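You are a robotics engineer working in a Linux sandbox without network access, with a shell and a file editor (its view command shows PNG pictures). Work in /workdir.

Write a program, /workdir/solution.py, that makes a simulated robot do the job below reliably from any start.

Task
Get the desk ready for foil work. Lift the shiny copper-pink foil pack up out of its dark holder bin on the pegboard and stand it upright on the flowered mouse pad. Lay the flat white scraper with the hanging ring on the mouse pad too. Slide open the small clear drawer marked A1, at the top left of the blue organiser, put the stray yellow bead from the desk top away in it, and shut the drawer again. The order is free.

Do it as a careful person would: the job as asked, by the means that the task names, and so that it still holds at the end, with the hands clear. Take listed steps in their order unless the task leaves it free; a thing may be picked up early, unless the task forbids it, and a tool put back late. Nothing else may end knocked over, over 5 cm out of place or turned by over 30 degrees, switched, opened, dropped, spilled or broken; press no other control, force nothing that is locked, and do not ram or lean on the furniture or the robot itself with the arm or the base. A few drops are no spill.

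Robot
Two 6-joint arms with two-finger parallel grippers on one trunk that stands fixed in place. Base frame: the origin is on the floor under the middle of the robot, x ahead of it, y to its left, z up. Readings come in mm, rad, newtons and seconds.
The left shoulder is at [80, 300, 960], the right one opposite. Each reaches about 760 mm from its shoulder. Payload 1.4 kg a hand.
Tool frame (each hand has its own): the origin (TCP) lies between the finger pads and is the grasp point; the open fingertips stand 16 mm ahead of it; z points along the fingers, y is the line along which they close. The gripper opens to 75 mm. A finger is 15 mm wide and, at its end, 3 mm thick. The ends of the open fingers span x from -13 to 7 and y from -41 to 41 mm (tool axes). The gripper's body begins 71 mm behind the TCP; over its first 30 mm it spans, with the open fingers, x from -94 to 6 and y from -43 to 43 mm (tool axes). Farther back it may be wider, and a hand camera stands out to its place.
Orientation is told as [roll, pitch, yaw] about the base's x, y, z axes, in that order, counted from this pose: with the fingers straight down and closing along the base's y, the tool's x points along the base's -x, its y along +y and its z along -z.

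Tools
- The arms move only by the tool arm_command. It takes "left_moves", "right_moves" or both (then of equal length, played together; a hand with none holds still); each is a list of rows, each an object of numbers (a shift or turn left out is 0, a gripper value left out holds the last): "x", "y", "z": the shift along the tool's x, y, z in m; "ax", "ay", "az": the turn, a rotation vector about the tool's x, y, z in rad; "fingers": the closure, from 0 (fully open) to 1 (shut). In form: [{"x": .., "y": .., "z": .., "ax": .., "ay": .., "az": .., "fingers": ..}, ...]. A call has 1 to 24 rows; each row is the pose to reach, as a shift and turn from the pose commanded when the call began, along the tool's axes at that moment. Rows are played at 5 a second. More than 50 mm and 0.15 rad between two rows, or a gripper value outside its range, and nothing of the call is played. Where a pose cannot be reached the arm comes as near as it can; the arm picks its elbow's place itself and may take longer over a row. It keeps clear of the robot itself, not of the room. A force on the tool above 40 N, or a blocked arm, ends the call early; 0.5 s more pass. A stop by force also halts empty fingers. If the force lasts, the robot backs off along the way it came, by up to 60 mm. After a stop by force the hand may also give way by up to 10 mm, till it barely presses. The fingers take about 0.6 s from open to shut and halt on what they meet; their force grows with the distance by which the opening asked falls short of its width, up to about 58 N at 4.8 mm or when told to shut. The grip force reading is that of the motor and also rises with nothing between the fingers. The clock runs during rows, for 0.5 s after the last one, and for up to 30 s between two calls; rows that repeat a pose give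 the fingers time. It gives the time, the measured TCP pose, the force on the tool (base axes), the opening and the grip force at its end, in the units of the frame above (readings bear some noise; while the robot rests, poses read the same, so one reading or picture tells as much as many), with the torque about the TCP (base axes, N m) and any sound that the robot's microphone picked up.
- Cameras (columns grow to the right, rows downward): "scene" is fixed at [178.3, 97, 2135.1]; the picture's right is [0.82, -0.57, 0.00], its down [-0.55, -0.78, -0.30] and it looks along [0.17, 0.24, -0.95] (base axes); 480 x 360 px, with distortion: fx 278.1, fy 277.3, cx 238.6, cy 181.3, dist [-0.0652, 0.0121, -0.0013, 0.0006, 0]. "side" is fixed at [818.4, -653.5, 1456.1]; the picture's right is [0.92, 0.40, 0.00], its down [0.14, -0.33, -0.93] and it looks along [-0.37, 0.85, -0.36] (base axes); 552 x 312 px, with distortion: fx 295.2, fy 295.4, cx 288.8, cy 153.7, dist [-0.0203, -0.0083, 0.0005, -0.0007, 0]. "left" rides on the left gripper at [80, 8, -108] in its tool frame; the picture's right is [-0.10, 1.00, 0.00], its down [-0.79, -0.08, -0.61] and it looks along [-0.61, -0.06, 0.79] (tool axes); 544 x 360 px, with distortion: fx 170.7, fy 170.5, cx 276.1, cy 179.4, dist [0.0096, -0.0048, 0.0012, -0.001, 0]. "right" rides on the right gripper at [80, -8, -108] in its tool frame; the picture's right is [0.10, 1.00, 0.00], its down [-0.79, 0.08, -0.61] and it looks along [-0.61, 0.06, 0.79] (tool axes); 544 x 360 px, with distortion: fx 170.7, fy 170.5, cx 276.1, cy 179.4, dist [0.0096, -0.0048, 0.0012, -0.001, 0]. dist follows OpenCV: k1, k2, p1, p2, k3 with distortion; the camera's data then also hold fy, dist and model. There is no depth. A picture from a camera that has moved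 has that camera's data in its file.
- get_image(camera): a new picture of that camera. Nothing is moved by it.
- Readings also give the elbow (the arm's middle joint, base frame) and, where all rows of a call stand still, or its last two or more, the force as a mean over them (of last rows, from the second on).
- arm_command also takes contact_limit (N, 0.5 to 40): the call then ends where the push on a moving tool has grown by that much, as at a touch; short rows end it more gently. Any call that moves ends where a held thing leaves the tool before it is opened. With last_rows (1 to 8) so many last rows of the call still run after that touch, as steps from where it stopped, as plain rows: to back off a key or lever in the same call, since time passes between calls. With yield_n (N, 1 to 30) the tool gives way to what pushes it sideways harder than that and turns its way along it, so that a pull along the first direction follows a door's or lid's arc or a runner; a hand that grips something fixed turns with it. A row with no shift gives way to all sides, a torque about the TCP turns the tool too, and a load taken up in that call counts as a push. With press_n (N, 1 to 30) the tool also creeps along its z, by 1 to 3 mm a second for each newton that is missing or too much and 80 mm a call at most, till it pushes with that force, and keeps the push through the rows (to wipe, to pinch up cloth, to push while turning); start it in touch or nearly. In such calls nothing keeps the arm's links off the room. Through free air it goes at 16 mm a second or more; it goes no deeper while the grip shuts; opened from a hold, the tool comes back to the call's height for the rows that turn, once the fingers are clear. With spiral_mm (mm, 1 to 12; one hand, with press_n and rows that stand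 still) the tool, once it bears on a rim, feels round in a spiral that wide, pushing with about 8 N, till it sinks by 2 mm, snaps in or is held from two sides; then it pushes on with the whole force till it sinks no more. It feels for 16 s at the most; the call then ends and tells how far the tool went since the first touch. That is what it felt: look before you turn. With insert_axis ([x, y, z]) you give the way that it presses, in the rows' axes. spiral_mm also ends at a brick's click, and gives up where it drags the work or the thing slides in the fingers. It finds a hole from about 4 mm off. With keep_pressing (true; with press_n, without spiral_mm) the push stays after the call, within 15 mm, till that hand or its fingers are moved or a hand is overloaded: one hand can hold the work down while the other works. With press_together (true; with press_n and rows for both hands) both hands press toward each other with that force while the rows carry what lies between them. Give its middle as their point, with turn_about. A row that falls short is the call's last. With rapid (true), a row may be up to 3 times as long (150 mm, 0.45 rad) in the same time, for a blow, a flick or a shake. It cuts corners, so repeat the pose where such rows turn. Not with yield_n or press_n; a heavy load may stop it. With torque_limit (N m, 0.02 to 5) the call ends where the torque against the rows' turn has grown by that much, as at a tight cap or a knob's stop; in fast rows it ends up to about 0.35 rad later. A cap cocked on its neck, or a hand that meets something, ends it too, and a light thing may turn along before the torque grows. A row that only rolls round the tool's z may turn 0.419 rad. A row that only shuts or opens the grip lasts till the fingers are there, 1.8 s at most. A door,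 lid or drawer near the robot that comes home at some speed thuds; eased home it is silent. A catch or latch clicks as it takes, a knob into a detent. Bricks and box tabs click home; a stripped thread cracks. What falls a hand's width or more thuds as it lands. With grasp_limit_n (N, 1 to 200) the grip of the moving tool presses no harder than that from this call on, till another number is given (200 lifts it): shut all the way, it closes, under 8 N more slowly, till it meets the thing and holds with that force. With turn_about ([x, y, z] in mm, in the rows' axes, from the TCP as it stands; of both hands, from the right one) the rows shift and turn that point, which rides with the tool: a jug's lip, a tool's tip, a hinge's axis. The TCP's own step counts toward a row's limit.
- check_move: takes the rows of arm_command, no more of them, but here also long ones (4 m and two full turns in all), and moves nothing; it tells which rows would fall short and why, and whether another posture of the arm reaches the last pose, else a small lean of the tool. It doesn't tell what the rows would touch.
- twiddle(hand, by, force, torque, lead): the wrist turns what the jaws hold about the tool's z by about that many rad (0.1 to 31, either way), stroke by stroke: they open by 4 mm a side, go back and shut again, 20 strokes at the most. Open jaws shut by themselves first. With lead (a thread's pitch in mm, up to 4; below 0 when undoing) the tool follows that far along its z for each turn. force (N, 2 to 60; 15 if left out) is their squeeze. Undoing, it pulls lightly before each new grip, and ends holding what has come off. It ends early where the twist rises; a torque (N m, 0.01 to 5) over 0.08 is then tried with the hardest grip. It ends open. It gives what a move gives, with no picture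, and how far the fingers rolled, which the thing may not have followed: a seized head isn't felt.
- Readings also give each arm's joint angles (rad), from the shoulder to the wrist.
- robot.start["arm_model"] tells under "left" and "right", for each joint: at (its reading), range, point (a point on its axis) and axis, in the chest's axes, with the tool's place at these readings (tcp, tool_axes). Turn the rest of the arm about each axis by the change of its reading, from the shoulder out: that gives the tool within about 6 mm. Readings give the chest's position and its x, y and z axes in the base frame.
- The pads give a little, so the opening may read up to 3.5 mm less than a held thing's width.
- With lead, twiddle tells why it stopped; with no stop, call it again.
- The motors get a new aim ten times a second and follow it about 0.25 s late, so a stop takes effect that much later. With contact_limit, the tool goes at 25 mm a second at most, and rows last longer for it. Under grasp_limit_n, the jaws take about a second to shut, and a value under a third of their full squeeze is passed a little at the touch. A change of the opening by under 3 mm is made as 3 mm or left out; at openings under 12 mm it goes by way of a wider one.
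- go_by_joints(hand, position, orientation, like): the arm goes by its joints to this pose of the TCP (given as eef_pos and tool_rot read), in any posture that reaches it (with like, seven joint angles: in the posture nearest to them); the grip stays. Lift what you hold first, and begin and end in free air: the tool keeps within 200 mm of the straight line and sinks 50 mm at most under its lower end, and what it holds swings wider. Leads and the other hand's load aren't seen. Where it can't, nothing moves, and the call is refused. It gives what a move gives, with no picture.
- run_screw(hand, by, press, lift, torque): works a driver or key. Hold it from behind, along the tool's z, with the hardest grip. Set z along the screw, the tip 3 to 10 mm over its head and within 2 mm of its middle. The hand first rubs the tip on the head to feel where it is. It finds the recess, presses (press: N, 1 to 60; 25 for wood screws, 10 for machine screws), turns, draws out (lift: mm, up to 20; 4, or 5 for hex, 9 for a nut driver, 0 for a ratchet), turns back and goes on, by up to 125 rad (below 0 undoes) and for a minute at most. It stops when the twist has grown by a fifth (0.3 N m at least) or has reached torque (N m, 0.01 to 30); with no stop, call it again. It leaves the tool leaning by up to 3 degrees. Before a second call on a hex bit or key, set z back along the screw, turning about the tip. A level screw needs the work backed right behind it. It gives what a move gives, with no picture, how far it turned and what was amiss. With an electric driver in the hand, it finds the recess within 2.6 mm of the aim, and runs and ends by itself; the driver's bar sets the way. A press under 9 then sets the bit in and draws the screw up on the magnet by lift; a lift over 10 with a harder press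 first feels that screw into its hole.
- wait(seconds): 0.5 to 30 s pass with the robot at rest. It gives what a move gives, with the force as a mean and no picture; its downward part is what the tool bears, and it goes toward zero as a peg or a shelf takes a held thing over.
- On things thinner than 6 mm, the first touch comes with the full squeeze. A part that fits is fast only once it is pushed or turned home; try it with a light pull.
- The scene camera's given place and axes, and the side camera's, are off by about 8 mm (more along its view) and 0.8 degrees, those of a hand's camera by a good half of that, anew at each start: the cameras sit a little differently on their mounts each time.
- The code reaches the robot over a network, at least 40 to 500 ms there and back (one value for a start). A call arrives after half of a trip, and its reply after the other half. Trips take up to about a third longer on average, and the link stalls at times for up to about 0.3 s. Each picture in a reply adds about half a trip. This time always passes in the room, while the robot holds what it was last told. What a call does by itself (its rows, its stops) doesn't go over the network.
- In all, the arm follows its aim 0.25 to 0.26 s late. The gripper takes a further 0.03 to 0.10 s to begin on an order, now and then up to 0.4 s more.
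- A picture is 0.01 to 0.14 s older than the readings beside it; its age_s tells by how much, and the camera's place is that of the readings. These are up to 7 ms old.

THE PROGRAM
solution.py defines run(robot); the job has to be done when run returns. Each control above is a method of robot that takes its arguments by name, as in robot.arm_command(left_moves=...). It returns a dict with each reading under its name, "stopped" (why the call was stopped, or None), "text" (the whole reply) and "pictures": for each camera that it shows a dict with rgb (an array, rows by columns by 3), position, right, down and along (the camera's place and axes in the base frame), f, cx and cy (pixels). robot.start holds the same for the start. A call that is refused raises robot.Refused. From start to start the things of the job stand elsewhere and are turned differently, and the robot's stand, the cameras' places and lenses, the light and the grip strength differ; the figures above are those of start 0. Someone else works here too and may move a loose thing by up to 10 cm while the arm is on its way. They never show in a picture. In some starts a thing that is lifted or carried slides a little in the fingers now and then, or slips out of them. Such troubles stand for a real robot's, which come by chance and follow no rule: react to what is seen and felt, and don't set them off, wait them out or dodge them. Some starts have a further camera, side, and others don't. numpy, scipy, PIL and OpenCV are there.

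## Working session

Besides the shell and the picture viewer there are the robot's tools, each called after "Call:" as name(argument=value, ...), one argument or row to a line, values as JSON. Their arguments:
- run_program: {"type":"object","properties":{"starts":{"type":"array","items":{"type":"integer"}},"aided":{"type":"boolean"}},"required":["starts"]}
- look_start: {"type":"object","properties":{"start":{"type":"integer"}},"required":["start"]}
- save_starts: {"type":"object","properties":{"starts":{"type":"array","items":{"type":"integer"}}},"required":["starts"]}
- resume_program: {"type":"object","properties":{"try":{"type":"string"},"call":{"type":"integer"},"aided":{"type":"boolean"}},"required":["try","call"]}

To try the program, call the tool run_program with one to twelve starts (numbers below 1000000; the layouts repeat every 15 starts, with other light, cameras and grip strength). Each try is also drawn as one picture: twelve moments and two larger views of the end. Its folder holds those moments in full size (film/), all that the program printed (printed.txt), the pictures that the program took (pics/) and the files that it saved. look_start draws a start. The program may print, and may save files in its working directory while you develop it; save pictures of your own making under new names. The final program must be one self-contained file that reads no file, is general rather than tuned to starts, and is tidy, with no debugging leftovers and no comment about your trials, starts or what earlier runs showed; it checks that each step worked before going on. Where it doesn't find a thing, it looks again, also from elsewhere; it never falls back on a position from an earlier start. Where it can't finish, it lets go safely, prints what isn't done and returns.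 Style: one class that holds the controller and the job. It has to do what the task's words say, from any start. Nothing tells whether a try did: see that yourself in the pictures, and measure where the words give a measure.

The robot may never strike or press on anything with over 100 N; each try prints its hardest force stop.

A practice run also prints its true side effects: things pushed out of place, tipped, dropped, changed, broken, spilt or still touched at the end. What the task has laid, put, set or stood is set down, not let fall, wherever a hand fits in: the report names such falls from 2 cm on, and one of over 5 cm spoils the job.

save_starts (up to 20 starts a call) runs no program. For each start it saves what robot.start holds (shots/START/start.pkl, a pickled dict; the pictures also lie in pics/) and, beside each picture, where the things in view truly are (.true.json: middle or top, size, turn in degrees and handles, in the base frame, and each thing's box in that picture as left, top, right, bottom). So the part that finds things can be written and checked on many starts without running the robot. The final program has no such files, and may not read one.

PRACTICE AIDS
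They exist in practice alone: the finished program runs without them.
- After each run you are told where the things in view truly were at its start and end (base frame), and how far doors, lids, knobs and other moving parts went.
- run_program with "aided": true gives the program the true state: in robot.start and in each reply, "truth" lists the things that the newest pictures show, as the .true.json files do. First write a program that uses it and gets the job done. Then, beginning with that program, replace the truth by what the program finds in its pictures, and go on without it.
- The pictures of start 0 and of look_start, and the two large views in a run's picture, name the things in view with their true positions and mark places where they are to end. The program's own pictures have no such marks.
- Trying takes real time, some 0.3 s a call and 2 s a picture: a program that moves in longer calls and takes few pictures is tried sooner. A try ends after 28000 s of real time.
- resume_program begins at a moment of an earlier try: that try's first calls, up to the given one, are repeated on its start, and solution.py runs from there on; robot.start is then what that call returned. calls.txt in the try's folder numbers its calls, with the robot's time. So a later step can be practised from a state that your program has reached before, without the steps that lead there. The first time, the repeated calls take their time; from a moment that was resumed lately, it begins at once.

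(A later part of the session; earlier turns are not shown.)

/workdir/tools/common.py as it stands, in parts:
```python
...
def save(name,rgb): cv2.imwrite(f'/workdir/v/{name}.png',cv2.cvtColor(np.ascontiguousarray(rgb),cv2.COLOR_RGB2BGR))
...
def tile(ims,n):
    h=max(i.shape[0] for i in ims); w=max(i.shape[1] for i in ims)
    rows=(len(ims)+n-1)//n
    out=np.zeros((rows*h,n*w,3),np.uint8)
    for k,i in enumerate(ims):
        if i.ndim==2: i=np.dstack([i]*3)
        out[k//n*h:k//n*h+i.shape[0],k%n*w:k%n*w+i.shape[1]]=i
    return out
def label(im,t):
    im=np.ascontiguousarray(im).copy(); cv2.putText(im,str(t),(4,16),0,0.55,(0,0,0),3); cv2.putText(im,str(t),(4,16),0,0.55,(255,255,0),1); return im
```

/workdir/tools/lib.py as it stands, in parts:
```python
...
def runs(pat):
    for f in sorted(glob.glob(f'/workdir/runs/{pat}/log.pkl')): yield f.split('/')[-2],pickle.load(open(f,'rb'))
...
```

```bash
cd /workdir; sed -n 1,330p src/w_job.py
```

```text
# Drawer A1 in the organiser's frame, and how high the top of its row lies over the desk.
TAB, TAB_WIDTH, TAB_LENGTH = np.array([37.75, -1.0, -32.5]), 21.0, 16.0
DRAWER_FLOOR, DRAWER_PULL, ORGANISER_HEIGHT = -44.0, 90.0, 206.0
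SCRAPER = np.array([SCRAPER_HALF, RING_RADIUS, 5.0])
FULL_OPENING = 75.0
FINGERS_DOWN = np.diag([-1.0, 1, -1])


def hand(position, yaw, pitch, roll=0.0):
    """A tool pose whose fingers lean from straight down by pitch toward the heading yaw (degrees)."""
    spin = Rotation.from_euler("ZY", [yaw, -pitch], degrees=True).as_matrix()
    return frame(position, spin @ FINGERS_DOWN @ turn(np.radians(roll) * UP))


def yaw_of(direction):
    return np.degrees(np.arctan2(direction[1], direction[0]))


def angles_of(pose):
    """The yaw and pitch of a hand whose fingers close along a level line."""
    ahead = np.cross(pose[:3, 1], UP)
    return yaw_of(ahead), np.degrees(np.arctan2(pose[:3, 2] @ ahead, -pose[2, 2]))


def shifted(pose, shift):
    return frame(pose[:3, 3] + shift, pose[:3, :3])


def line(start, end, step):
    """Poses from after the start up to the end, at most step mm and a like turn apart."""
    change = difference(end, start)
    count = int(max(np.linalg.norm(change[:3]) / step, np.linalg.norm(change[3:]) / min(0.12, step / 150))) + 1
    return [nudged(start, change * (k + 1) / count) for k in range(count)]


def hand_points(opening):
    """Points on the outside of the fingers, the gripper's body and the hand camera (tool frame)."""
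    finger = [(7, 0, 16), (7, 3, 16), (-4, 0, 16), (-4, 3, 16), (-15, 5, 4), (7, 7, -9), (-31, 10, -17), (7, 17, -34)]
    finger = np.array(finger, float) + [0, opening / 2, 0]
    body = [(x, y, z) for x in (6, -44, -94) for y in (-50, 0, 50) for z in (-68, -105)]
    wrist = [(x, y, z) for x in (-5, -85) for y in (-40, 40) for z in (-150, -200)]
    camera = [(x, y, z) for x, z in ((98, -94), (112, -113), (64, -122)) for y in (-15, 31)]
    return np.vstack([finger, finger * [1, -1, 1], body, wrist, camera])


def gap_to_box(points, pose, low, high):
    local = carry(inverse(pose), points)
    beyond = np.maximum(np.asarray(low) - local, local - np.asarray(high))
    return np.min(np.linalg.norm(np.maximum(beyond, 0), axis=1) + np.minimum(beyond.max(1), 0))


def require(condition, trouble):
    if not condition:
        raise RuntimeError(trouble)


class FoilDesk:
    """Controls the left arm and does the job with it; the right arm stays where it is."""

    def __init__(self, robot):
        start = robot.start
        self.robot = robot
        self.chain = make_chain(start["arm_model"]["left"], np.array(start["chest position"]))
        self.shoulder = self.chain.points[0]
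        self.right_hand = level_frame(start["right_eef_pos"], 0.0)
        self.offsets = np.zeros(6)
        self.read(start)
        self.aim, self.aim_known = self.reading, False
        self.nominal = self.mount = inverse(self.reading) @ make_view(start["pictures"]["left"]).pose
        self.sightings = []
        self.organiser = self.desk = self.pad = self.bead = self.scraper = self.pack = self.load = None
        self.drawer_out, self.shut_mark = 0.0, None

    # Moving

    def read(self, reply):
        axes = Rotation.from_euler("xyz", reply["left_tool_rot"]).as_matrix() @ FINGERS_DOWN
        self.joints = np.array(reply["left_joint angles"])[JOINTS]
        self.opening = reply["left_width"]
        self.take_reading(frame(reply["left_eef_pos"], axes))

    def take_reading(self, pose):
        self.reading = pose
        self.joints = solve(self.chain, pose, self.joints, margin=-0.1)[0]

    @property
    def tool(self):
        """Where the tool truly is, as far as the calibration tells."""
        return forward(self.chain, self.joints + self.offsets)

    def as_read(self, pose):
        return forward(self.chain, solve(self.chain, pose, self.joints, self.offsets)[0])

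    def reachable(self, *poses):
        joints = self.chain.rest
        for pose in poses:
            joints, miss = solve(self.chain, pose, joints, self.offsets)
            if miss > 1:
                return False
        return True

    def radial(self, point):
        """The heading from the shoulder to a point, in degrees."""
        return yaw_of(point - self.shoulder)

    def rows(self, aims, opening=None):
        rows = []
        for aim in aims:
            step = inverse(self.aim) @ aim
            values = np.r_[step[:3, 3] / 1000, turn_of(step[:3, :3])]
            rows.append(dict(zip(("x", "y", "z", "ax", "ay", "az"), values.tolist())))
            if opening is not None:
                rows[-1]["fingers"] = float(np.clip(1 - opening / FULL_OPENING, 0, 1))
        return rows

    def playable(self, poses):
        """Whether the robot itself sees nothing against this path."""
        aims = [self.as_read(pose) for pose in poses[::-(len(poses) // 20 + 1)][::-1]]
        return "every row is in reach" in self.robot.check_move(left_moves=self.rows(aims))["text"]

    def play(self, aims, opening=None, **options):
        """Sends poses in the motors' own terms, and watches that the arm gets through them with its load."""
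        for first in range(0, len(aims), 24):
            batch = aims[first:first + 24]
            reply = self.robot.arm_command(left_moves=self.rows(batch, opening), **options)
            self.read(reply)
            stopped = reply["stopped"] or "out of reach" in reply["text"]
            self.aim = self.reading if stopped else batch[-1]
            self.aim_known &= not stopped
            if self.load is not None and not self.holds(self.load.width):
                name, self.load = self.load.name, None
                raise RuntimeError(f"the {name} slipped out of the fingers")
            require(not stopped, "the arm was stopped on its way")

    def renew_aim(self):
        """Rows count from the commanded pose, which a stop leaves unknown; this commands a known one in free air."""
        if not self.aim_known:
            angles = Rotation.from_matrix(self.reading[:3, :3] @ FINGERS_DOWN).as_euler("xyz")
            self.aim = self.reading
            self.read(self.robot.go_by_joints(hand="left", position=self.aim[:3, 3].tolist(), orientation=angles.tolist(),
                                              like=np.insert(self.joints, 2, 0).tolist()))
            self.aim_known = True

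    def go(self, *poses, step=30.0, keep_lead=False, **options):
        """Goes through the poses in straight lines."""
        aims, lead = [self.aim], difference(self.aim, self.reading) * keep_lead
        for pose in poses:
            aims += line(aims[-1], nudged(self.as_read(pose), lead), step)
        self.play(aims[1:] + aims[-1:], **options)

    def settle(self, goal, tolerance=2.0, most=15.0):
        """Leads the command beyond the goal until the soft joints have brought the tool there."""
        wanted = self.as_read(goal)
        for _ in range(10):
            error = difference(wanted, self.reading)
            size = np.linalg.norm(error[:3])
            if size < tolerance:
                return
            lead = difference(self.aim, wanted) + error * np.repeat([max(0.8, 2.5 / size), 0.4], 3)
            lead[:3] *= min(1, most / np.linalg.norm(lead[:3]))
            lead[3:] = np.clip(lead[3:], -0.025, 0.025)
            self.play(line(self.aim, self.within_reach(nudged(wanted, lead)), 20.0))

    def within_reach(self, aim):
        return forward(self.chain, solve(self.chain, aim, self.joints)[0])

    def feel(self, goal, way, slack, pace=3.0, firm=9.0, most=24.0, steer=0.4):
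        """Creeps along the way until the tool stalls within slack of the goal, with the command firm mm ahead."""
        wanted, gaps = self.as_read(goal), []
        for _ in range(70):
            error = difference(wanted, self.reading)
            gaps.append(error[:3] @ way)
            lead = difference(self.aim, self.reading)[:3] @ way
            if len(gaps) > 3 and gaps[-4] - gaps[-1] < 0.8 * pace and gaps[-1] < slack and lead > firm:
                return True
            if gaps[-1] < -slack or lead > most:
                break
            gain = steer if len(gaps) == 1 or gaps[-2] - gaps[-1] > 1 else 0
            aside = np.clip(gain * (error[:3] - gaps[-1] * way), -2, 2)
            stride = np.clip((gaps[-1] - slack) / 3, pace, 9)
            step = np.r_[stride * way + aside, gain * error[3:] / 2]
            self.play(line(self.aim, self.within_reach(nudged(self.aim, step)), stride / 2))
        return False

    def fingers(self, opening, force=200):
        self.play([self.aim] * 4, opening=opening, grasp_limit_n=force)

    def holds(self, width):
        return width - 5 < self.opening < width + 4

    def release(self, room):
        """Opens the fingers by so much; gives the pose in which the load was left."""
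        load, self.load = self.load, None
        self.fingers(min(self.opening + room, FULL_OPENING))
        return self.tool @ load.pose

    def retreat(self):
        """Backs out of wherever a step was broken off."""
        if self.load is None:
            self.fingers(min(self.opening + 14, FULL_OPENING))
        tool = self.tool
        self.go(shifted(tool, 50 * (UP if self.load else -tool[:3, 2])), step=10.0)
        self.renew_aim()

    def clearance(self, pose, opening):
        """How far the hand and its load stay from the back of the desk, what stands before it, and the robot."""
        points = hand_points(opening)
        points = carry(pose, points if self.load is None else np.vstack([points, self.load.points]))
        base = frame(self.shoulder, np.eye(3))
        gaps = [-TAB_LENGTH - carry(inverse(self.organiser), points)[:, 1].max(),
                gap_to_box(points, base, (-300, -900, -900), (80, 200, -40)),
                gap_to_box(points, base, (-300, -65, -900), (65, 65, 145)),
                gap_to_box(points, self.right_hand, (-300, -55, -16), (100, 55, 400))]
        if self.drawer_out > 3:
            low = (0, -self.drawer_out - TAB_LENGTH, -CELL[1])
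            gaps.append(gap_to_box(points, self.organiser, low, (CELL[0], 0, 0)))
        if self.pack is not None:
            gaps.append(gap_to_box(points, self.pack, -PACK, PACK) - 25)
        return min(gaps)

    def route(self, goal, *further):
        """The shortest of a few ways to the goal that stays in reach and clear of things; None without one."""
        if not self.reachable(goal, *further):
            return None
        start, back = self.tool, -self.organiser[:3, 1]
        least = min(25, *(self.clearance(pose, self.opening) - 4 for pose in (start, goal)))
        ways = [[goal]]
        for away, rise in ((0, 50), (50, 0), (50, 50), (0, 120), (100, 0), (100, 80), (50, 150), (160, 40), (0, 200)):
            first, last = (shifted(pose, away * back + rise * UP) for pose in (start, goal))
            ways += [[first, goal], [last, goal], [first, last, goal]]
        for way in ways:
            poses = [p for a, b in zip([start] + way, way) for p in line(a, b, 20.0)]
            if (min(self.clearance(p, self.opening) for p in poses) >= least and self.reachable(*poses[::-3])
                    and self.playable(poses + list(further))):
                return way
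        return None

    def travel(self, goal, **options):
        way = self.route(goal)
        require(way is not None, "there is no free way for the arm")
        self.go(*way, **options)

    # Seeing

    def look(self):
        view = make_view(self.robot.get_image(camera="left")["pictures"]["left"])
        self.take_reading(view.pose @ inverse(self.nominal))
        view.pose = self.tool @ self.mount
        view.hidden = hand_mask(view, self.mount, self.opening)
        return view

    def sight_organiser(self, view):
        """Corrects the organiser's place as seen from here; gives the camera's pose in its frame, or None."""
        guess = inverse(self.organiser) @ view.pose
        camera = fit_organiser(view, guess)
        if camera is None:
            camera = find_organiser(view)
        if camera is None or np.linalg.norm(camera[:3, 3] - guess[:3, 3]) > 25:
            return None
        tab = carry(view.pose @ inverse(camera), TAB)
        self.organiser = shifted(self.organiser, tab - carry(self.organiser, TAB))
        return camera

    def fit_calibration(self):
        """Fits the joint offsets to the sightings that agree with each other; gives their number."""
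        places = [carry(forward(self.chain, q) @ self.mount @ inverse(c), TAB) for q, c in self.sightings]
        middle = min(places, key=lambda place: np.linalg.norm(np.array(places) - place, axis=1).sum())
        agreed = [s for s, place in zip(self.sightings, places) if np.linalg.norm(place - middle) < 42]
        self.offsets, self.organiser = fit_offsets(self.chain, self.mount, agreed)
        self.desk = self.organiser[2, 3] - ORGANISER_HEIGHT
        return len(agreed)

    def calibrate(self):
        """Finds the organiser, and learns from several views of its grid how the readings differ from the truth."""
        views = []

        def take_view():
            views.append(self.look())
            camera = find_organiser(views[-1])
            if camera is not None:
                self.sightings.append((self.joints, camera))

        self.renew_aim()
        for place, yaw, pitch in (((260, -70, 80), 10, 45), ((220, -130, 60), 0, 55), ((250, -40, 120), -20, 50),
                                  ((250, -100, 110), 35, 55), ((210, -200, 50), -10, 60)):
            pose = hand(self.shoulder + place, yaw, pitch)
            if self.playable(line(self.tool, pose, 30.0)):
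                self.go(pose, opening=FULL_OPENING)
                take_view()
            if len(self.sightings) >= 2:
                break
        require(self.sightings, "the blue organiser isn't in sight")
        self.fit_calibration()
        for place, yaw, pitch, roll in (((110, -190, -10), 65, 35, 0), ((150, -150, -50), 50, 50, 0),
                                        ((60, -140, -40), 75, 80, 0), ((60, -140, -40), 75, 75, -75),
                                        ((20, -170, -20), 95, 65, 45), ((38, -160, -10), 90, 45, 0)):
            way = self.route(self.organiser @ hand(place, yaw, pitch, roll))
            if way is not None:
                self.go(*way)
                take_view()
        mount = fit_mount(views, self.nominal)
        self.mount = self.nominal if mount is None else mount
        require(self.fit_calibration() >= 3, "the blue organiser wasn't seen well enough")

    def desk_views(self):
        """Poses from which the camera looks over the desk before the robot."""
        below = np.r_[self.shoulder[:2], self.desk]
        for yaw, reach, height, pitch in ((-15, 250, 240, 20), (-45, 330, 220, 30), (10, 220, 190, 10),
                                          (-60, 430, 200, 35), (-30, 400, 180, 25), (35, 250, 220, 15),
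                                          (-50, 260, 200, 0)):
            yield hand(below + reach * heading(np.radians(yaw)) + height * UP, yaw, pitch)

    def view_of(self, point):
        """A pose that shows the desk around a point."""
        yaw, above = self.radial(point), np.r_[point[:2], self.desk + (170 if self.pack is None else 220)]
        poses = [hand(above - back * heading(np.radians(yaw)), yaw, pitch) for back, pitch in (
            (90, 25), (120, 25), (150, 25), (30, 10), (0, 0), (-40, 0), (190, 30), (230, 30), (280, 35))]
        return next((p for p in poses if self.reachable(p) and self.clearance(p, self.opening) > 25), poses[0])

    def search(self, finder, poses):
        """What the finder makes of the first view that shows its thing; None if none does."""
        for pose in poses:
            way = self.route(pose)
            if way is not None:
                self.go(*way)
                found = finder(self.look())
                if found is not None:
                    return found
```

```bash
cd /workdir; sed -n '331,$p' src/w_job.py; cat src/z_dev.py
```

```text
        return None

    def search_desk(self, finder, last_seen):
        poses = [] if last_seen is None else [self.view_of(last_seen[:3, 3])]
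        return self.search(finder, poses + list(self.desk_views()))

    def locate(self, name, finder, last_seen):
        found = self.search_desk(finder, last_seen)
        require(found is not None, f"the {name} isn't in sight")
        return found

    def spot_ahead(self, view):
        """The point of the desk that the part of the picture before the fingers is centred on."""
        return on_level(view, view.pose, [(view.lens[0, 2], view.lens[1, 2] - 30)], self.desk)[0]

    def see_pad(self, view):
        return find_pad(view, self.spot_ahead(view), self.desk)

    def see_bead(self, view):
        middle = find_bead(view, self.desk)
        return None if middle is None else level_frame(middle, 0.0)

    def see_scraper(self, view):
        half = min(340, 60 + 0.9 * (view.pose[2, 3] - self.desk))
        return find_scraper(view, self.spot_ahead(view), half, self.desk)

    def survey(self):
        self.travel(next(self.desk_views()))
        view = self.look()
        self.pad, self.bead, self.scraper = self.see_pad(view), self.see_bead(view), self.see_scraper(view)

    def room_on_pad(self, points):
        """How far inside the pad's outline the points lie."""
        return np.min(PAD - np.abs(carry(inverse(self.pad), points)[:, :2]))

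    # Picking things off the desk

    def at_desk(self, point, yaw, pitch):
        """The pose with the fingertips on the desk and their pads about that point."""
        pose = hand(np.zeros(3), yaw, pitch)
        pad, lowest = carry(pose, (1, 0, 10)), carry(pose, hand_points(0)[:4])[:, 2].min()
        return shifted(pose, np.array([point[0] - pad[0], point[1] - pad[1], self.desk - lowest]))

    def free_grasp(self, grasps, opening, others):
        """The first of the grasps that is in reach and leaves room for the hand."""
        for grasp in grasps:
            above, points = shifted(grasp, 50 * UP), carry(grasp, hand_points(opening))
            if (min(self.clearance(pose, opening) for pose in (grasp, above)) > 14
                    and all(gap_to_box(points, pose, -half, half) > 6 for pose, half in others if pose is not None)
                    and self.route(above, shifted(grasp, -15 * UP)) is not None):
                return grasp
        raise RuntimeError("there is no room to grasp")

    def hover(self, name, thing, finder, choose, opening):
        """Goes above a thing until it is seen there as it was last; gives its pose."""
        self.fingers(FULL_OPENING)
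        for _ in range(5):
            self.travel(shifted(choose(thing, opening), 50 * UP))
            last, thing = thing, finder(self.look())
            if thing is None:
                thing = self.locate(name, finder, last)
            elif np.linalg.norm(thing[:2, 3] - last[:2, 3]) < 12:
                return thing
        raise RuntimeError(f"the {name} isn't where it was seen")

    def pick(self, name, thing, finder, choose, width, half):
        """Grasps a low thing and lifts it."""
        opening = width + 26
        thing = self.hover(name, thing, finder, choose, opening)
        grasp = choose(thing, opening)
        self.travel(shifted(grasp, 26 * UP), opening=opening)
        self.settle(shifted(grasp, 26 * UP), 3)
        require(self.feel(grasp, -UP, 10), f"the fingers didn't reach the desk beside the {name}")
        self.desk += self.tool[2, 3] - grasp[2, 3]
        seen = finder(self.look())
        thing = thing if seen is None else seen
        grasp = self.at_desk(thing[:3, 3], *angles_of(grasp))
        require(np.linalg.norm(difference(grasp, self.tool)[:3]) < 14, f"the {name} isn't between the fingers")
        self.settle(shifted(grasp, UP), 3)
        self.grip(name, thing, half, width, 25)
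        self.go(shifted(self.tool, 50 * UP), step=12.0)

    def grip(self, name, thing, half, width, force):
        held = inverse(self.tool) @ thing
        held[1, 3] = 0
        self.fingers(0, force)
        require(self.holds(width), f"the fingers missed the {name}")
        corners = (2 * np.array(list(np.ndindex(2, 2, 2))) - 1) * half
        self.load = SimpleNamespace(name=name, width=width, pose=held, points=carry(held, corners), taken=self.tool)

    # The drawer and the bead

    def at_tab(self, depth):
        """The pose with the fingertips that far from the drawer's front, on both sides of its tab."""
        pose = hand(np.zeros(3), 90, 65)
        tips = TAB + [0, -self.drawer_out - depth, -2]
        return self.organiser @ shifted(pose, tips - carry(pose, (0, 0, 16)))

    def inspect_drawer(self):
        """Looks down on the drawer and measures by its marking how far it stands out; gives the view."""
        for place, pitch in (((38, -58, 45), 40), ((38, -75, 35), 45), ((60, -70, 60), 35)):
            self.travel(self.organiser @ hand(place, 90, pitch))
            view = self.look()
            camera = self.sight_organiser(view)
            mark = None if camera is None else drawer_travel(view, camera)
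            if mark is not None:
                if self.shut_mark is None:
                    self.shut_mark = np.clip(mark, -1, 1)
                self.drawer_out = mark - self.shut_mark
                return view
        raise RuntimeError("the marking A1 isn't in sight")

    def take_tab(self):
        self.travel(self.at_tab(55), opening=44)
        self.sight_organiser(self.look())
        self.go(self.at_tab(22), step=12.0)
        self.settle(self.at_tab(22))
        self.sight_organiser(self.look())
        self.go(self.at_tab(7), step=4.0, keep_lead=True)
        self.settle(self.at_tab(4))
        self.fingers(0)
        require(self.holds(TAB_WIDTH), "the fingers missed the drawer's tab")

    def leave_tab(self):
        self.fingers(44)
        self.go(shifted(self.tool, -45 * self.organiser[:3, 1]), step=10.0)
        self.inspect_drawer()

    def open_drawer(self):
        self.inspect_drawer()
        if self.drawer_out < DRAWER_PULL - 15:
            self.take_tab()
            goal = shifted(self.tool, (self.drawer_out - DRAWER_PULL) * self.organiser[:3, 1])
            self.drawer_out = DRAWER_PULL
            self.go(goal, step=6.0)
            self.settle(goal, 5, 40)
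            self.leave_tab()
        require(self.drawer_out >= DRAWER_PULL - 15, "the drawer didn't open far enough")

    def shut_drawer(self):
        self.inspect_drawer()
        if self.drawer_out > 0.8:
            self.take_tab()
            inward = self.organiser[:3, 1]
            self.feel(shifted(self.tool, self.drawer_out * inward), inward, 2.2, pace=1.5, most=45, steer=0)
            self.leave_tab()
        require(self.drawer_out < 1.3, "the drawer isn't shut")

    def bead_in_drawer(self, view):
        middle = find_bead(view, self.organiser[2, 3] + DRAWER_FLOOR)
        low, high = (0, -self.drawer_out, -CELL[1]), (CELL[0], 20, 0)
        return middle is not None and gap_to_box([middle], self.organiser, low, high) < 0

    def bead_grasp(self, bead, opening):
        point = bead[:3, 3]
        yaw = self.radial(point)
        grasps = [self.at_desk(point, yaw + swing, pitch)
                  for pitch in (15, 30, 40, 0) for swing in (0, -25, 25, -50, 50, -75, 75, -100, 100)]
        return self.free_grasp(grasps, opening, [(self.scraper, SCRAPER)])

    def over_floor(self, height):
        """The pose that holds the bead so high over the floor of the open drawer."""
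        pose = hand(np.zeros(3), 90, 40)
        middle = np.array([TAB[0], -0.38 * self.drawer_out, DRAWER_FLOOR + BEAD_RADIUS + 1 + height])
        return self.organiser @ shifted(pose, middle - carry(pose, self.load.pose[:3, 3]))

    def put_bead_in_drawer(self):
        if self.load is None:
            if self.bead is None and self.bead_in_drawer(self.inspect_drawer()):
                return
            bead, self.bead = self.locate("bead", self.see_bead, self.bead), None
            self.pick("bead", bead, self.see_bead, self.bead_grasp, 2 * BEAD_RADIUS, BEAD_RADIUS)
        self.inspect_drawer()
        require(self.drawer_out > DRAWER_PULL - 20, "the drawer isn't open")
        self.go(self.over_floor(80), self.over_floor(48), step=12.0)
        self.settle(self.over_floor(48))
        self.go(self.over_floor(16), step=5.0, keep_lead=True)
        self.settle(self.over_floor(5))
        require(np.linalg.norm(difference(self.over_floor(5), self.tool)[:3]) < 9, "the bead didn't get into the drawer")
        clear = shifted(self.over_floor(80), -10 * self.organiser[:3, 1])
        self.release(9)
        self.go(clear, step=8.0)
        if not self.bead_in_drawer(self.inspect_drawer()):
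            self.bead = self.search_desk(self.see_bead, None)
            require(self.bead is None, "the bead fell beside the drawer")

    # The scraper

    def scraper_places(self, held, margin):
        """Tool poses that lay the scraper on the pad with so much reach to spare, the best first."""
        places = []
        for x, y, angles in ((-72, 0, (90, 270)), (72, 0, (90, 270)), (0, -45, (0, 180)), (0, 45, (0, 180)),
                             (-40, -45, (0, 180)), (40, 45, (0, 180)), (40, -45, (0, 180)), (-40, 45, (0, 180))):
            for angle in angles:
                for swing in (0, -20, 20):
                    pose = self.pad @ level_frame((x, y, 4), np.radians(angle + swing)) @ inverse(held)
                    askew = abs((angles_of(pose)[0] - self.radial(pose[:3, 3]) + 180) % 360 - 180)
                    places.append((askew + 2 * abs(swing) + 50 * bool(x * y), pose))
        for _, pose in sorted(places, key=lambda place: place[0]):
            farther = shifted(pose, margin * heading(np.radians(self.radial(pose[:3, 3]))) - 15 * UP)
            if self.clearance(pose, 50) > 20 and self.reachable(farther, shifted(pose, 50 * UP)):
                yield pose

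    def scraper_grasp(self, scraper, opening):
        point, yaw = carry(scraper, (-2, 0, 0)), yaw_of(scraper[:3, 0])
        yaws = sorted((yaw, yaw + 180), key=lambda a: -np.cos(np.radians(a - self.radial(point))))
        grasps = ((self.at_desk(point, a, pitch), margin)
                  for margin in (35, 15) for a in yaws for pitch in (25, 33, 40, 45, 10))
        grasps = (g for g, margin in grasps if next(self.scraper_places(inverse(g) @ scraper, margin), None) is not None)
        return self.free_grasp(grasps, opening, [(self.bead, np.full(3, BEAD_RADIUS))])

    def scraper_on_pad(self):
        self.pad = self.locate("mouse pad", self.see_pad, self.pad)
        self.scraper = self.locate("scraper", self.see_scraper, self.scraper)
        return self.room_on_pad(carry(self.scraper, [(-SCRAPER_HALF, 0, 0), (SCRAPER_HALF, 0, 0)])) > 10

    def lay_scraper(self):
        if self.load is None:
            if self.scraper_on_pad():
                return
            self.pick("scraper", self.scraper, self.see_scraper, self.scraper_grasp, SCRAPER_WIDTH, SCRAPER)
        self.pad = self.locate("mouse pad", self.see_pad, self.pad)
        places = self.scraper_places(self.load.pose, 0)
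        place = next((p for p in places if self.route(shifted(p, 45 * UP), p) is not None), None)
        if place is None:
            self.put_back()
            raise RuntimeError("the mouse pad is out of reach with this grasp")
        self.scraper = self.set_down(place, 26)
        self.go(shifted(self.tool, 55 * UP), step=12.0)
        require(self.scraper_on_pad(), "the scraper doesn't lie on the mouse pad")

    def set_down(self, place, room):
        """Lowers the load until it bears, and lets go of it; gives its pose."""
        self.travel(shifted(place, 50 * UP))
        self.go(shifted(place, 28 * UP), step=10.0)
        self.settle(shifted(place, 28 * UP), 4)
        require(self.feel(place, -UP, 18), f"the {self.load.name} didn't come to rest at the expected height")
        self.play([shifted(self.aim, 7 * UP)])
        return self.release(room)

    def put_back(self):
        self.set_down(self.load.taken, 26)
        self.retreat()

    # The foil pack

    def pegboard_views(self):
        for yaw, rise in ((35, 290), (60, 290), (10, 290), (45, 200), (45, 370), (85, 290)):
            yield hand(self.shoulder + 210 * heading(np.radians(yaw)) + rise * UP, yaw + 5, 85)

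    @staticmethod
    def at_pack(pack, pitch, back=0.0):
        """The pose that holds the upright pack across its width near its top, or stands back from that."""
        return hand(carry(pack, (0, -3 - back, PACK[2] - 17)), yaw_of(pack[:3, 1]), pitch)

    @staticmethod
    def way_out(pack, grasp):
        """Poses that lean the pack away from the ledge above it, lift it over the bin's rim and bring it forward."""
        poses = []
        for rise, lean, forward_by in ((4, 3, 1), (24, 6, 3), (48, 10, 5), (72, 15, 8), (74, 15, 45), (70, 6, 105)):
            foot = frame((0, -PACK[1] - forward_by, rise - PACK[2]), turn([np.radians(lean), 0, 0]))
            poses.append(pack @ shifted(foot, foot[:3, :3] @ [0, PACK[1], PACK[2]]) @ inverse(pack) @ grasp)
        return poses

    def take_shelved_pack(self, pack):
        for back in (150, 90, 45):
            self.go(self.at_pack(pack, 85, back), step=20.0)
            pack = find_shelved_pack(self.look())
            require(pack is not None, "the foil pack was lost from sight")
        for pitch in range(70, 90, 2):
            way = self.way_out(pack, self.at_pack(pack, pitch))
            if self.reachable(self.at_pack(pack, pitch, -14), *(shifted(pose, 18 * UP) for pose in way)):
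                break
        self.go(self.at_pack(pack, pitch, 40), step=10.0)
        self.settle(self.at_pack(pack, pitch, 40), 2, 22)
        self.go(self.at_pack(pack, pitch, 8), step=5.0, keep_lead=True)
        self.settle(self.at_pack(pack, pitch), 2, 22)
        self.grip("foil pack", pack, PACK, 2 * PACK[0], 12)
        self.go(*way[:4], step=5.0, keep_lead=True)
        self.settle(way[3], 3, 26)
        self.go(*way[4:], step=8.0, keep_lead=True)

    def pack_place(self):
        best = None
        for x, y, swing in np.ndindex(7, 5, 5):
            point = carry(self.pad, (25.0 * x - 75, 22.0 * y - 44, PACK[2]))
            pack = level_frame(point, np.radians(self.radial(point) - 90 + 20 * (swing - 2)))
            pose, corners = pack @ inverse(self.load.pose), carry(pack, PACK_CORNERS)
            room = min(self.room_on_pad(corners), self.clearance(pose, FULL_OPENING))
            if self.scraper is not None:
                room = min(room, gap_to_box(corners, self.scraper, -SCRAPER, SCRAPER),
                           gap_to_box(carry(pose, hand_points(60)), self.scraper, -SCRAPER, SCRAPER) + 15)
            score = min(room, 50) - 3 * abs(swing - 2)
            if (best is None or score > best[0]) and self.reachable(shifted(pose, -25 * UP), shifted(pose, 50 * UP)):
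                best = score, pose
        require(best is not None, "the mouse pad is out of reach")
        return best[1]

    def stand_pack(self):
        if self.load is None:
            self.fingers(FULL_OPENING)
            pack = self.search(find_shelved_pack, self.pegboard_views())
            require(pack is not None, "the foil pack isn't in sight")
            self.take_shelved_pack(pack)
            pitch = np.degrees(np.arccos(-self.load.pose[2, 2]))
            self.go(hand(self.shoulder + 300 * heading(np.radians(15)) + 280 * UP, 15, pitch))
        pack = self.set_down(self.pack_place(), FULL_OPENING)
        ahead = heading(np.radians(angles_of(self.tool)[0]))
        self.go(shifted(self.tool, 15 * UP - 35 * ahead), shifted(self.tool, 55 * UP - 90 * ahead), step=8.0)
        self.pack = pack
        self.look()
        self.travel(self.view_of(self.pad[:3, 3]))
        self.look()

    # The job

    def attempt(self, step, tries=4):
        """Does a step, backing out and beginning it anew when it goes wrong; True if it worked."""
        for _ in range(tries):
            try:
                step()
                return True
            except (RuntimeError, self.robot.Refused) as trouble:
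                print(f"{step.__name__}: {trouble}")
                self.retreat()
        return False

    def run(self):
        for step in (self.calibrate, self.survey, self.open_drawer, self.put_bead_in_drawer, self.shut_drawer,
                     self.lay_scraper, self.stand_pack):
            if not self.attempt(step):
                print("not done:", step.__name__)
                return


def run(robot):
    FoilDesk(robot).run()


import pickle, traceback, inspect
np.set_printoptions(precision=1, suppress=True, linewidth=250)


def where():
    names = [f.function + ':' + str(f.lineno) for f in inspect.stack()[2:10] if f.function not in ('run', '<module>', 'play', 'look', 'go', 'settle', 'feel', 'fingers', 'travel', 'attempt') and 'solution' in f.filename]
    return '<'.join(names[:2])


class Spy:
    def __init__(s, robot):
        s.r = robot; s.start = robot.start; s.last = robot.start; s.pic = None; s.truth = None; s.n = 0; s.say = None
    def __getattr__(s, k):
        return getattr(s.r, k)
    def arm_command(s, **k):
        s.n += 1; s.last = s.r.arm_command(**k); return s.last
    def go_by_joints(s, **k):
        s.n += 1; s.last = s.r.go_by_joints(**k); s.say(f'#{s.n} by joints', np.array(k['position']), s.last['left_eef_pos'], s.last['clock']); return s.last
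    def check_move(s, **k):
        s.n += 1; r = s.r.check_move(**k)
        if 'every row' not in r['text']: s.say(f'#{s.n} check_move', r['text'][:200].replace('\n', ' '))
        return r
    def get_image(s, **k):
        s.n += 1; r = s.r.get_image(**k); s.truth = r.get('truth'); return r


class Dev(FoilDesk):
    def __init__(s, robot):
        s.log = []; s.out = open('trace.txt', 'w'); s.quiet = False; s.steps = []
        super().__init__(Spy(robot)); s.robot.say = s.say
    def say(s, *a):
        print(*a, file=s.out, flush=True)
    def play(s, aims, opening=None, **o):
        ok = False
        try:
            super().play(aims, opening, **o); ok = True
        finally:
            r = s.robot.last; s.steps.append((s.tool[:3, 3], difference(s.aim, s.reading)[:3]))
            extra = [l[:120] for l in r['text'].split('\n') if 'sound' in l or 'heard' in l or 'out of reach' in l]
            if not s.quiet or not ok or extra:
                s.say(f"#{s.robot.n} t{r['clock']:.0f}", where(), 'at', s.tool[:3, 3], np.round(angles_of(s.tool)), 'lag', difference(s.reading, s.aim)[:3], 'F', r['left_contact_force'], 'w', r['left_width'], r['left_grip_force'], '' if ok else 'STOP ' + (r['stopped'] or '')[:160], extra or '')
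    def settle(s, goal, *a, **k):
        n = s.robot.n; s.quiet = True
        try: super().settle(goal, *a, **k)
        finally: s.quiet = False
        r = s.robot.last
        s.say(f"#{s.robot.n} t{r['clock']:.0f}", where(), 'settle', s.robot.n - n, 'err', difference(s.tool, goal)[:3], 'lead', difference(s.aim, s.reading)[:3], 'F', r['left_contact_force'], 'w', r['left_width'])
    def feel(s, goal, way, *a, **k):
        s.quiet = True; s.steps = []
        try: ok = super().feel(goal, way, *a, **k)
        finally: s.quiet = False
        r = s.robot.last
        s.say(f"#{s.robot.n} t{r['clock']:.0f}", where(), 'FEEL', ok, 'err', difference(s.tool, goal)[:3], 'lead', difference(s.aim, s.reading)[:3], 'F', r['left_contact_force'], 'gap/lead', ' '.join(f'{(goal[:3, 3] - p) @ way:.1f}/{l @ way:.0f}' for p, l in s.steps))
        return ok
    def inspect_drawer(s):
        v = super().inspect_drawer(); s.say('   DRAWER', s.drawer_out, 'mark', s.shut_mark, 'q', v.q); return v
    def retreat(s):
        s.say('TROUBLE', traceback.format_exc().strip().split('\n')[-1]); super().retreat()
    def look(s):
        v = super().look()
        s.log.append(dict(tag=where(), rgb=v.rgb.astype(np.uint8), lens=v.lens, dist=v.dist, pose=v.pose, tool=s.tool, mount=s.mount, opening=s.opening, truth=s.robot.truth, joints=s.joints, n=s.robot.n,
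                          state={k: x for k, x in s.__dict__.items() if k in ('organiser', 'desk', 'pad', 'bead', 'scraper', 'pack', 'drawer_out', 'offsets', 'load')}))
        s.say(f'#{s.robot.n} LOOK', len(s.log) - 1, where())
        return v


def run(robot):
    d = Dev(robot)
    try:
        d.run()
    except Exception:
        d.say(traceback.format_exc()); print(traceback.format_exc()[-500:])
    pickle.dump(d.log, open('log.pkl', 'wb'))
```

```bash
cd /workdir/tools; cat lib.py common.py sheet.py i3.py moves.py; ls ../runs; cat ../exp/e6* | head -60
```

```text
import sys; sys.path.insert(0,'/workdir/tools')
from common import *
import time
for f in sorted(glob.glob('/workdir/src/v_*.py'),key=lambda f:(not f.endswith('v_base.py'),f)): exec(compile(open(f).read(),f,'exec'))
np.set_printoptions(precision=1,suppress=True,linewidth=170)
def logs(pat): 
    for f in sorted(glob.glob(f'/workdir/runs/{pat}/log.pkl')): yield int(f.split('start')[1].split('/')[0]),pickle.load(open(f,'rb'))
def th(T,n): 
    r=[t for t in T if t['name']==n]; return r[0] if r else None
def hd(a): return np.array([np.cos(np.radians(a)),np.sin(np.radians(a)),0])
from kin import rpy,Arm,tool
def nominal(d,h='left'):
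    v=make_view(d['pictures'][h]); return inverse(frame(d[h+'_eef_pos'],rpy(d[h+'_tool_rot'])))@v.pose
def calibrated(s,L,only=None,verbose=False):
    "sets l['v'], l['cam'] (calibrated pose), l['tool']"
    d=load(s); nom=nominal(d); ch=make_chain(d['arm_model']['left'],np.array(d['chest position']))
    tips=[[],[]];sight=[]
    for l in L:
        v=l['v']=make_view(l['pic'])
        l['q']=solve(ch,v.pose@inverse(nom),np.array(l['read']['left_joint angles'])[JOINTS])[0]
        c=find_organiser(v) if only is None or l['tag'] in only else None
        l['c']=c
        if c is not None: sight.append((l['q'],c))
    m=fit_mount([l['v'] for l in L if l['read']['left_width']>74.5],nom)
    off,O=fit_offsets(ch,m,sight)
    if verbose: print(s,'mount',m[:3,3]-nom[:3,3],'off',np.degrees(off),'O',O[:3,3],np.degrees(np.arctan2(O[1,0],O[0,0])).round(1),'handle err',carry(O,[37.75,-12,-32])-th(truth(s),'bead organiser drawer')['handles'][0])
    for l in L: l['tool']=forward(ch,l['q']+off); l['cam']=l['tool']@m
    return off,O,m
exec(compile(open('/workdir/src/w_job.py').read(),'w_job.py','exec'))
def runs(pat):
    for f in sorted(glob.glob(f'/workdir/runs/{pat}/log.pkl')): yield f.split('/')[-2],pickle.load(open(f,'rb'))
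def vw(l):
    v=SimpleNamespace(rgb=l['rgb'].astype(np.float32),lens=l['lens'],dist=l['dist'],pose=l['pose'],q=None); v.hidden=hand_mask(v,l['mount'],l['opening']); return v
import pickle, json, numpy as np, cv2, glob, os
def load(s): return pickle.load(open(f'/workdir/shots/{s}/start.pkl','rb'))
def truth(s,cam='scene'): return json.load(open(f'/workdir/shots/{s}/pics/000_{cam}.true.json'))['things']
def save(name,rgb): cv2.imwrite(f'/workdir/v/{name}.png',cv2.cvtColor(np.ascontiguousarray(rgb),cv2.COLOR_RGB2BGR))
def up(im,k): return cv2.resize(im,None,fx=k,fy=k,interpolation=cv2.INTER_CUBIC)
def tile(ims,n):
    h=max(i.shape[0] for i in ims); w=max(i.shape[1] for i in ims)
    rows=(len(ims)+n-1)//n
    out=np.zeros((rows*h,n*w,3),np.uint8)
    for k,i in enumerate(ims):
        if i.ndim==2: i=np.dstack([i]*3)
        out[k//n*h:k//n*h+i.shape[0],k%n*w:k%n*w+i.shape[1]]=i
    return out
def label(im,t):
    im=np.ascontiguousarray(im).copy(); cv2.putText(im,str(t),(4,16),0,0.55,(0,0,0),3); cv2.putText(im,str(t),(4,16),0,0.55,(255,255,0),1); return im
"usage: sheet.py RUN idx,idx,... [x0,y0,x1,y1] [scale] [cols]"
from common import *
import sys
L=pickle.load(open(glob.glob(f'/workdir/runs/{sys.argv[1]}*/log.pkl')[0],'rb'))
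if len(sys.argv)<3:
    print(' | '.join(f"{k} {l['tag'].split('<')[0]}" for k,l in enumerate(L))); sys.exit()
idx=[int(i) for i in sys.argv[2].split(',')]
x0,y0,x1,y1=[int(i) for i in sys.argv[3].split(',')] if len(sys.argv)>3 else (0,0,544,360)
k=float(sys.argv[4]) if len(sys.argv)>4 else 1
save('a',tile([label(up(L[i]['rgb'][y0:y1,x0:x1][::-1,::-1],k),f"{i} {L[i]['tag'].split('<')[0]}") for i in idx],int(sys.argv[5]) if len(sys.argv)>5 else 4))
from lib import *
import sys
for n,L in runs(sys.argv[1]):
    out=[]
    for k,l in enumerate(L):
        T=th(l['truth'] or [],'foil flake pack'); st=l['state']
        loose=(n.startswith('013') and k>=15) or st.get('pack') is not None
        if st.get('load') or st.get('desk') is None or not(loose or k in(8,22,27)) or l['tool'][2,3]>1100: continue
        v=vw(l); t=time.time(); c=on_level(v,v.pose,[(v.lens[0,2],v.lens[1,2]-30)],st['desk'])[0]
        find_loose_pack(v,c,300,st['desk']+1.5); s,p=v.q
        if T and T['centre'][2]<900 and p is not None:
            P=th(l['truth'],'mouse pad'); off=st['pad'][:3,3]-P['centre'] if P else np.zeros(3)
            e=p[:3,3]-off-T['centre']; ya=(yaw_of(p[:3,0] if abs(p[2,0])<.5 else p[:3,2])-T['yaw']+45)%90-45
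            out.append(f"{k}:{s:.2f} e{np.linalg.norm(e[:2]):.0f} z{e[2]:.0f} a{ya:.0f}")
        else: out.append(f"{k}:[{s:.2f}]")
    print(n,' | '.join(out), f'{time.time()-t:.1f}s' if out else '')
"usage: moves.py PATTERN : true changes of the things between looks"
from lib import *
for n,L in runs(sys.argv[1]):
    print('==',n); last={}
    for k,l in enumerate(L):
        load=l['state'].get('load')
        for name in ('mouse pad','scraper','chunky bead','foil flake pack'):
            T=th(l['truth'] or [],name)
            if T is None: continue
            c=np.array(T['centre']); held=load is not None and load.name.split()[-1]==name.split()[-1]
            if held: print('  ',k,l['tag'].split('<')[0],name,'in hand: true-believed',(c-(l['tool']@load.pose)[:3,3]).round(),'tilt',T['tilt'],'believed',np.degrees(np.arccos((l['tool']@load.pose)[2,2])).round()) if len(sys.argv)>2 else 0
            elif name in last and np.linalg.norm(c-last[name][0])>2 and not last[name][2]: print('  ',last[name][1],'->',k,l['tag'],name,'moved',c-last[name][0],'tilt',T['tilt'])
            last[name]=(c,k,held)
002_start0
003_start1
003_start13
003_start4
003_start5
003_start8
004_start0
004_start1
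005_start0
006_start1
006_start11
006_start13
006_start3
006_start5
006_start7
007_start1
008_start5
009_start5
010_start5
011_start1
011_start5
012_start11
012_start12
012_start2
012_start4
012_start6
012_start7
012_start8
012_start9
013_start10
013_start14
013_start16
013_start18
013_start4
013_start8


def run(robot):
    d = Dev(robot)
    try:
        d.calibrate(); d.survey()
        rng = np.random.default_rng(int(robot.start['left_eef_pos'][0] * 10 + robot.start['left_eef_pos'][1] * 100))
        pack = d.search(find_shelved_pack, d.pegboard_views())
        d.take_shelved_pack(pack)
        via = hand(d.shoulder + 300 * heading(np.radians(15)) + 280 * UP, 15, 78)
        d.go(via)
        d.look()
        place = d.pack_place()
        t = rng.choice([0.0, 0.5, 1.0, 1.0])
        end = shifted(place, 60 * UP)
        if t: d.go(nudged(via, t * difference(end, via)))
        d.look()
        d.release(30); d.robot.wait(seconds=2); d.robot.n += 1
        d.go(shifted(d.tool, 90 * UP - 30 * d.tool[:3, 2]))
        seen = None
        for pose in d.desk_views():
            d.pack = None
            way = d.route(shifted(pose, 40 * UP))
            if way is not None:
                d.go(*way); d.look()
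                for T in d.robot.truth:
                    if T['name'].startswith('foil'): seen = T
        print(t, seen)
        if seen:
            c = np.array(seen['centre'])
            for back, h, pitch, sw in ((90, 220, 25, 0), (0, 200, 0, 0), (0, 170, 0, 60), (0, 120 if seen['tilt'] > 30 else 160, -5, -50), (0, 70 if seen['tilt'] > 30 else 160, -5, 0)):
                yaw = d.radial(c) + sw
                way = d.route(hand(np.r_[c[:2], d.desk + h] - back * heading(np.radians(yaw)), yaw, pitch))
                if way is not None:
                    d.go(*way); d.look()
    except Exception:
        d.say(traceback.format_exc()); print(traceback.format_exc()[-500:])
    pickle.dump(d.log, open('log.pkl', 'wb'))
```

```bash
cd /workdir/tools; cat > j1.py <<'E'
from lib import *
ims=[]
for n,L in runs('013*'):
    print(n,len(L))
    for k in (len(L)-5,len(L)-4,len(L)-2):
        ims.append(label(L[k]['rgb'][::-1,::-1],f'{n} {k}'))
save('a',tile(ims,3))
E
python j1.py
```

```text
013_start10 23
013_start14 21
013_start16 26
013_start18 22
013_start4 24
013_start8 30
```

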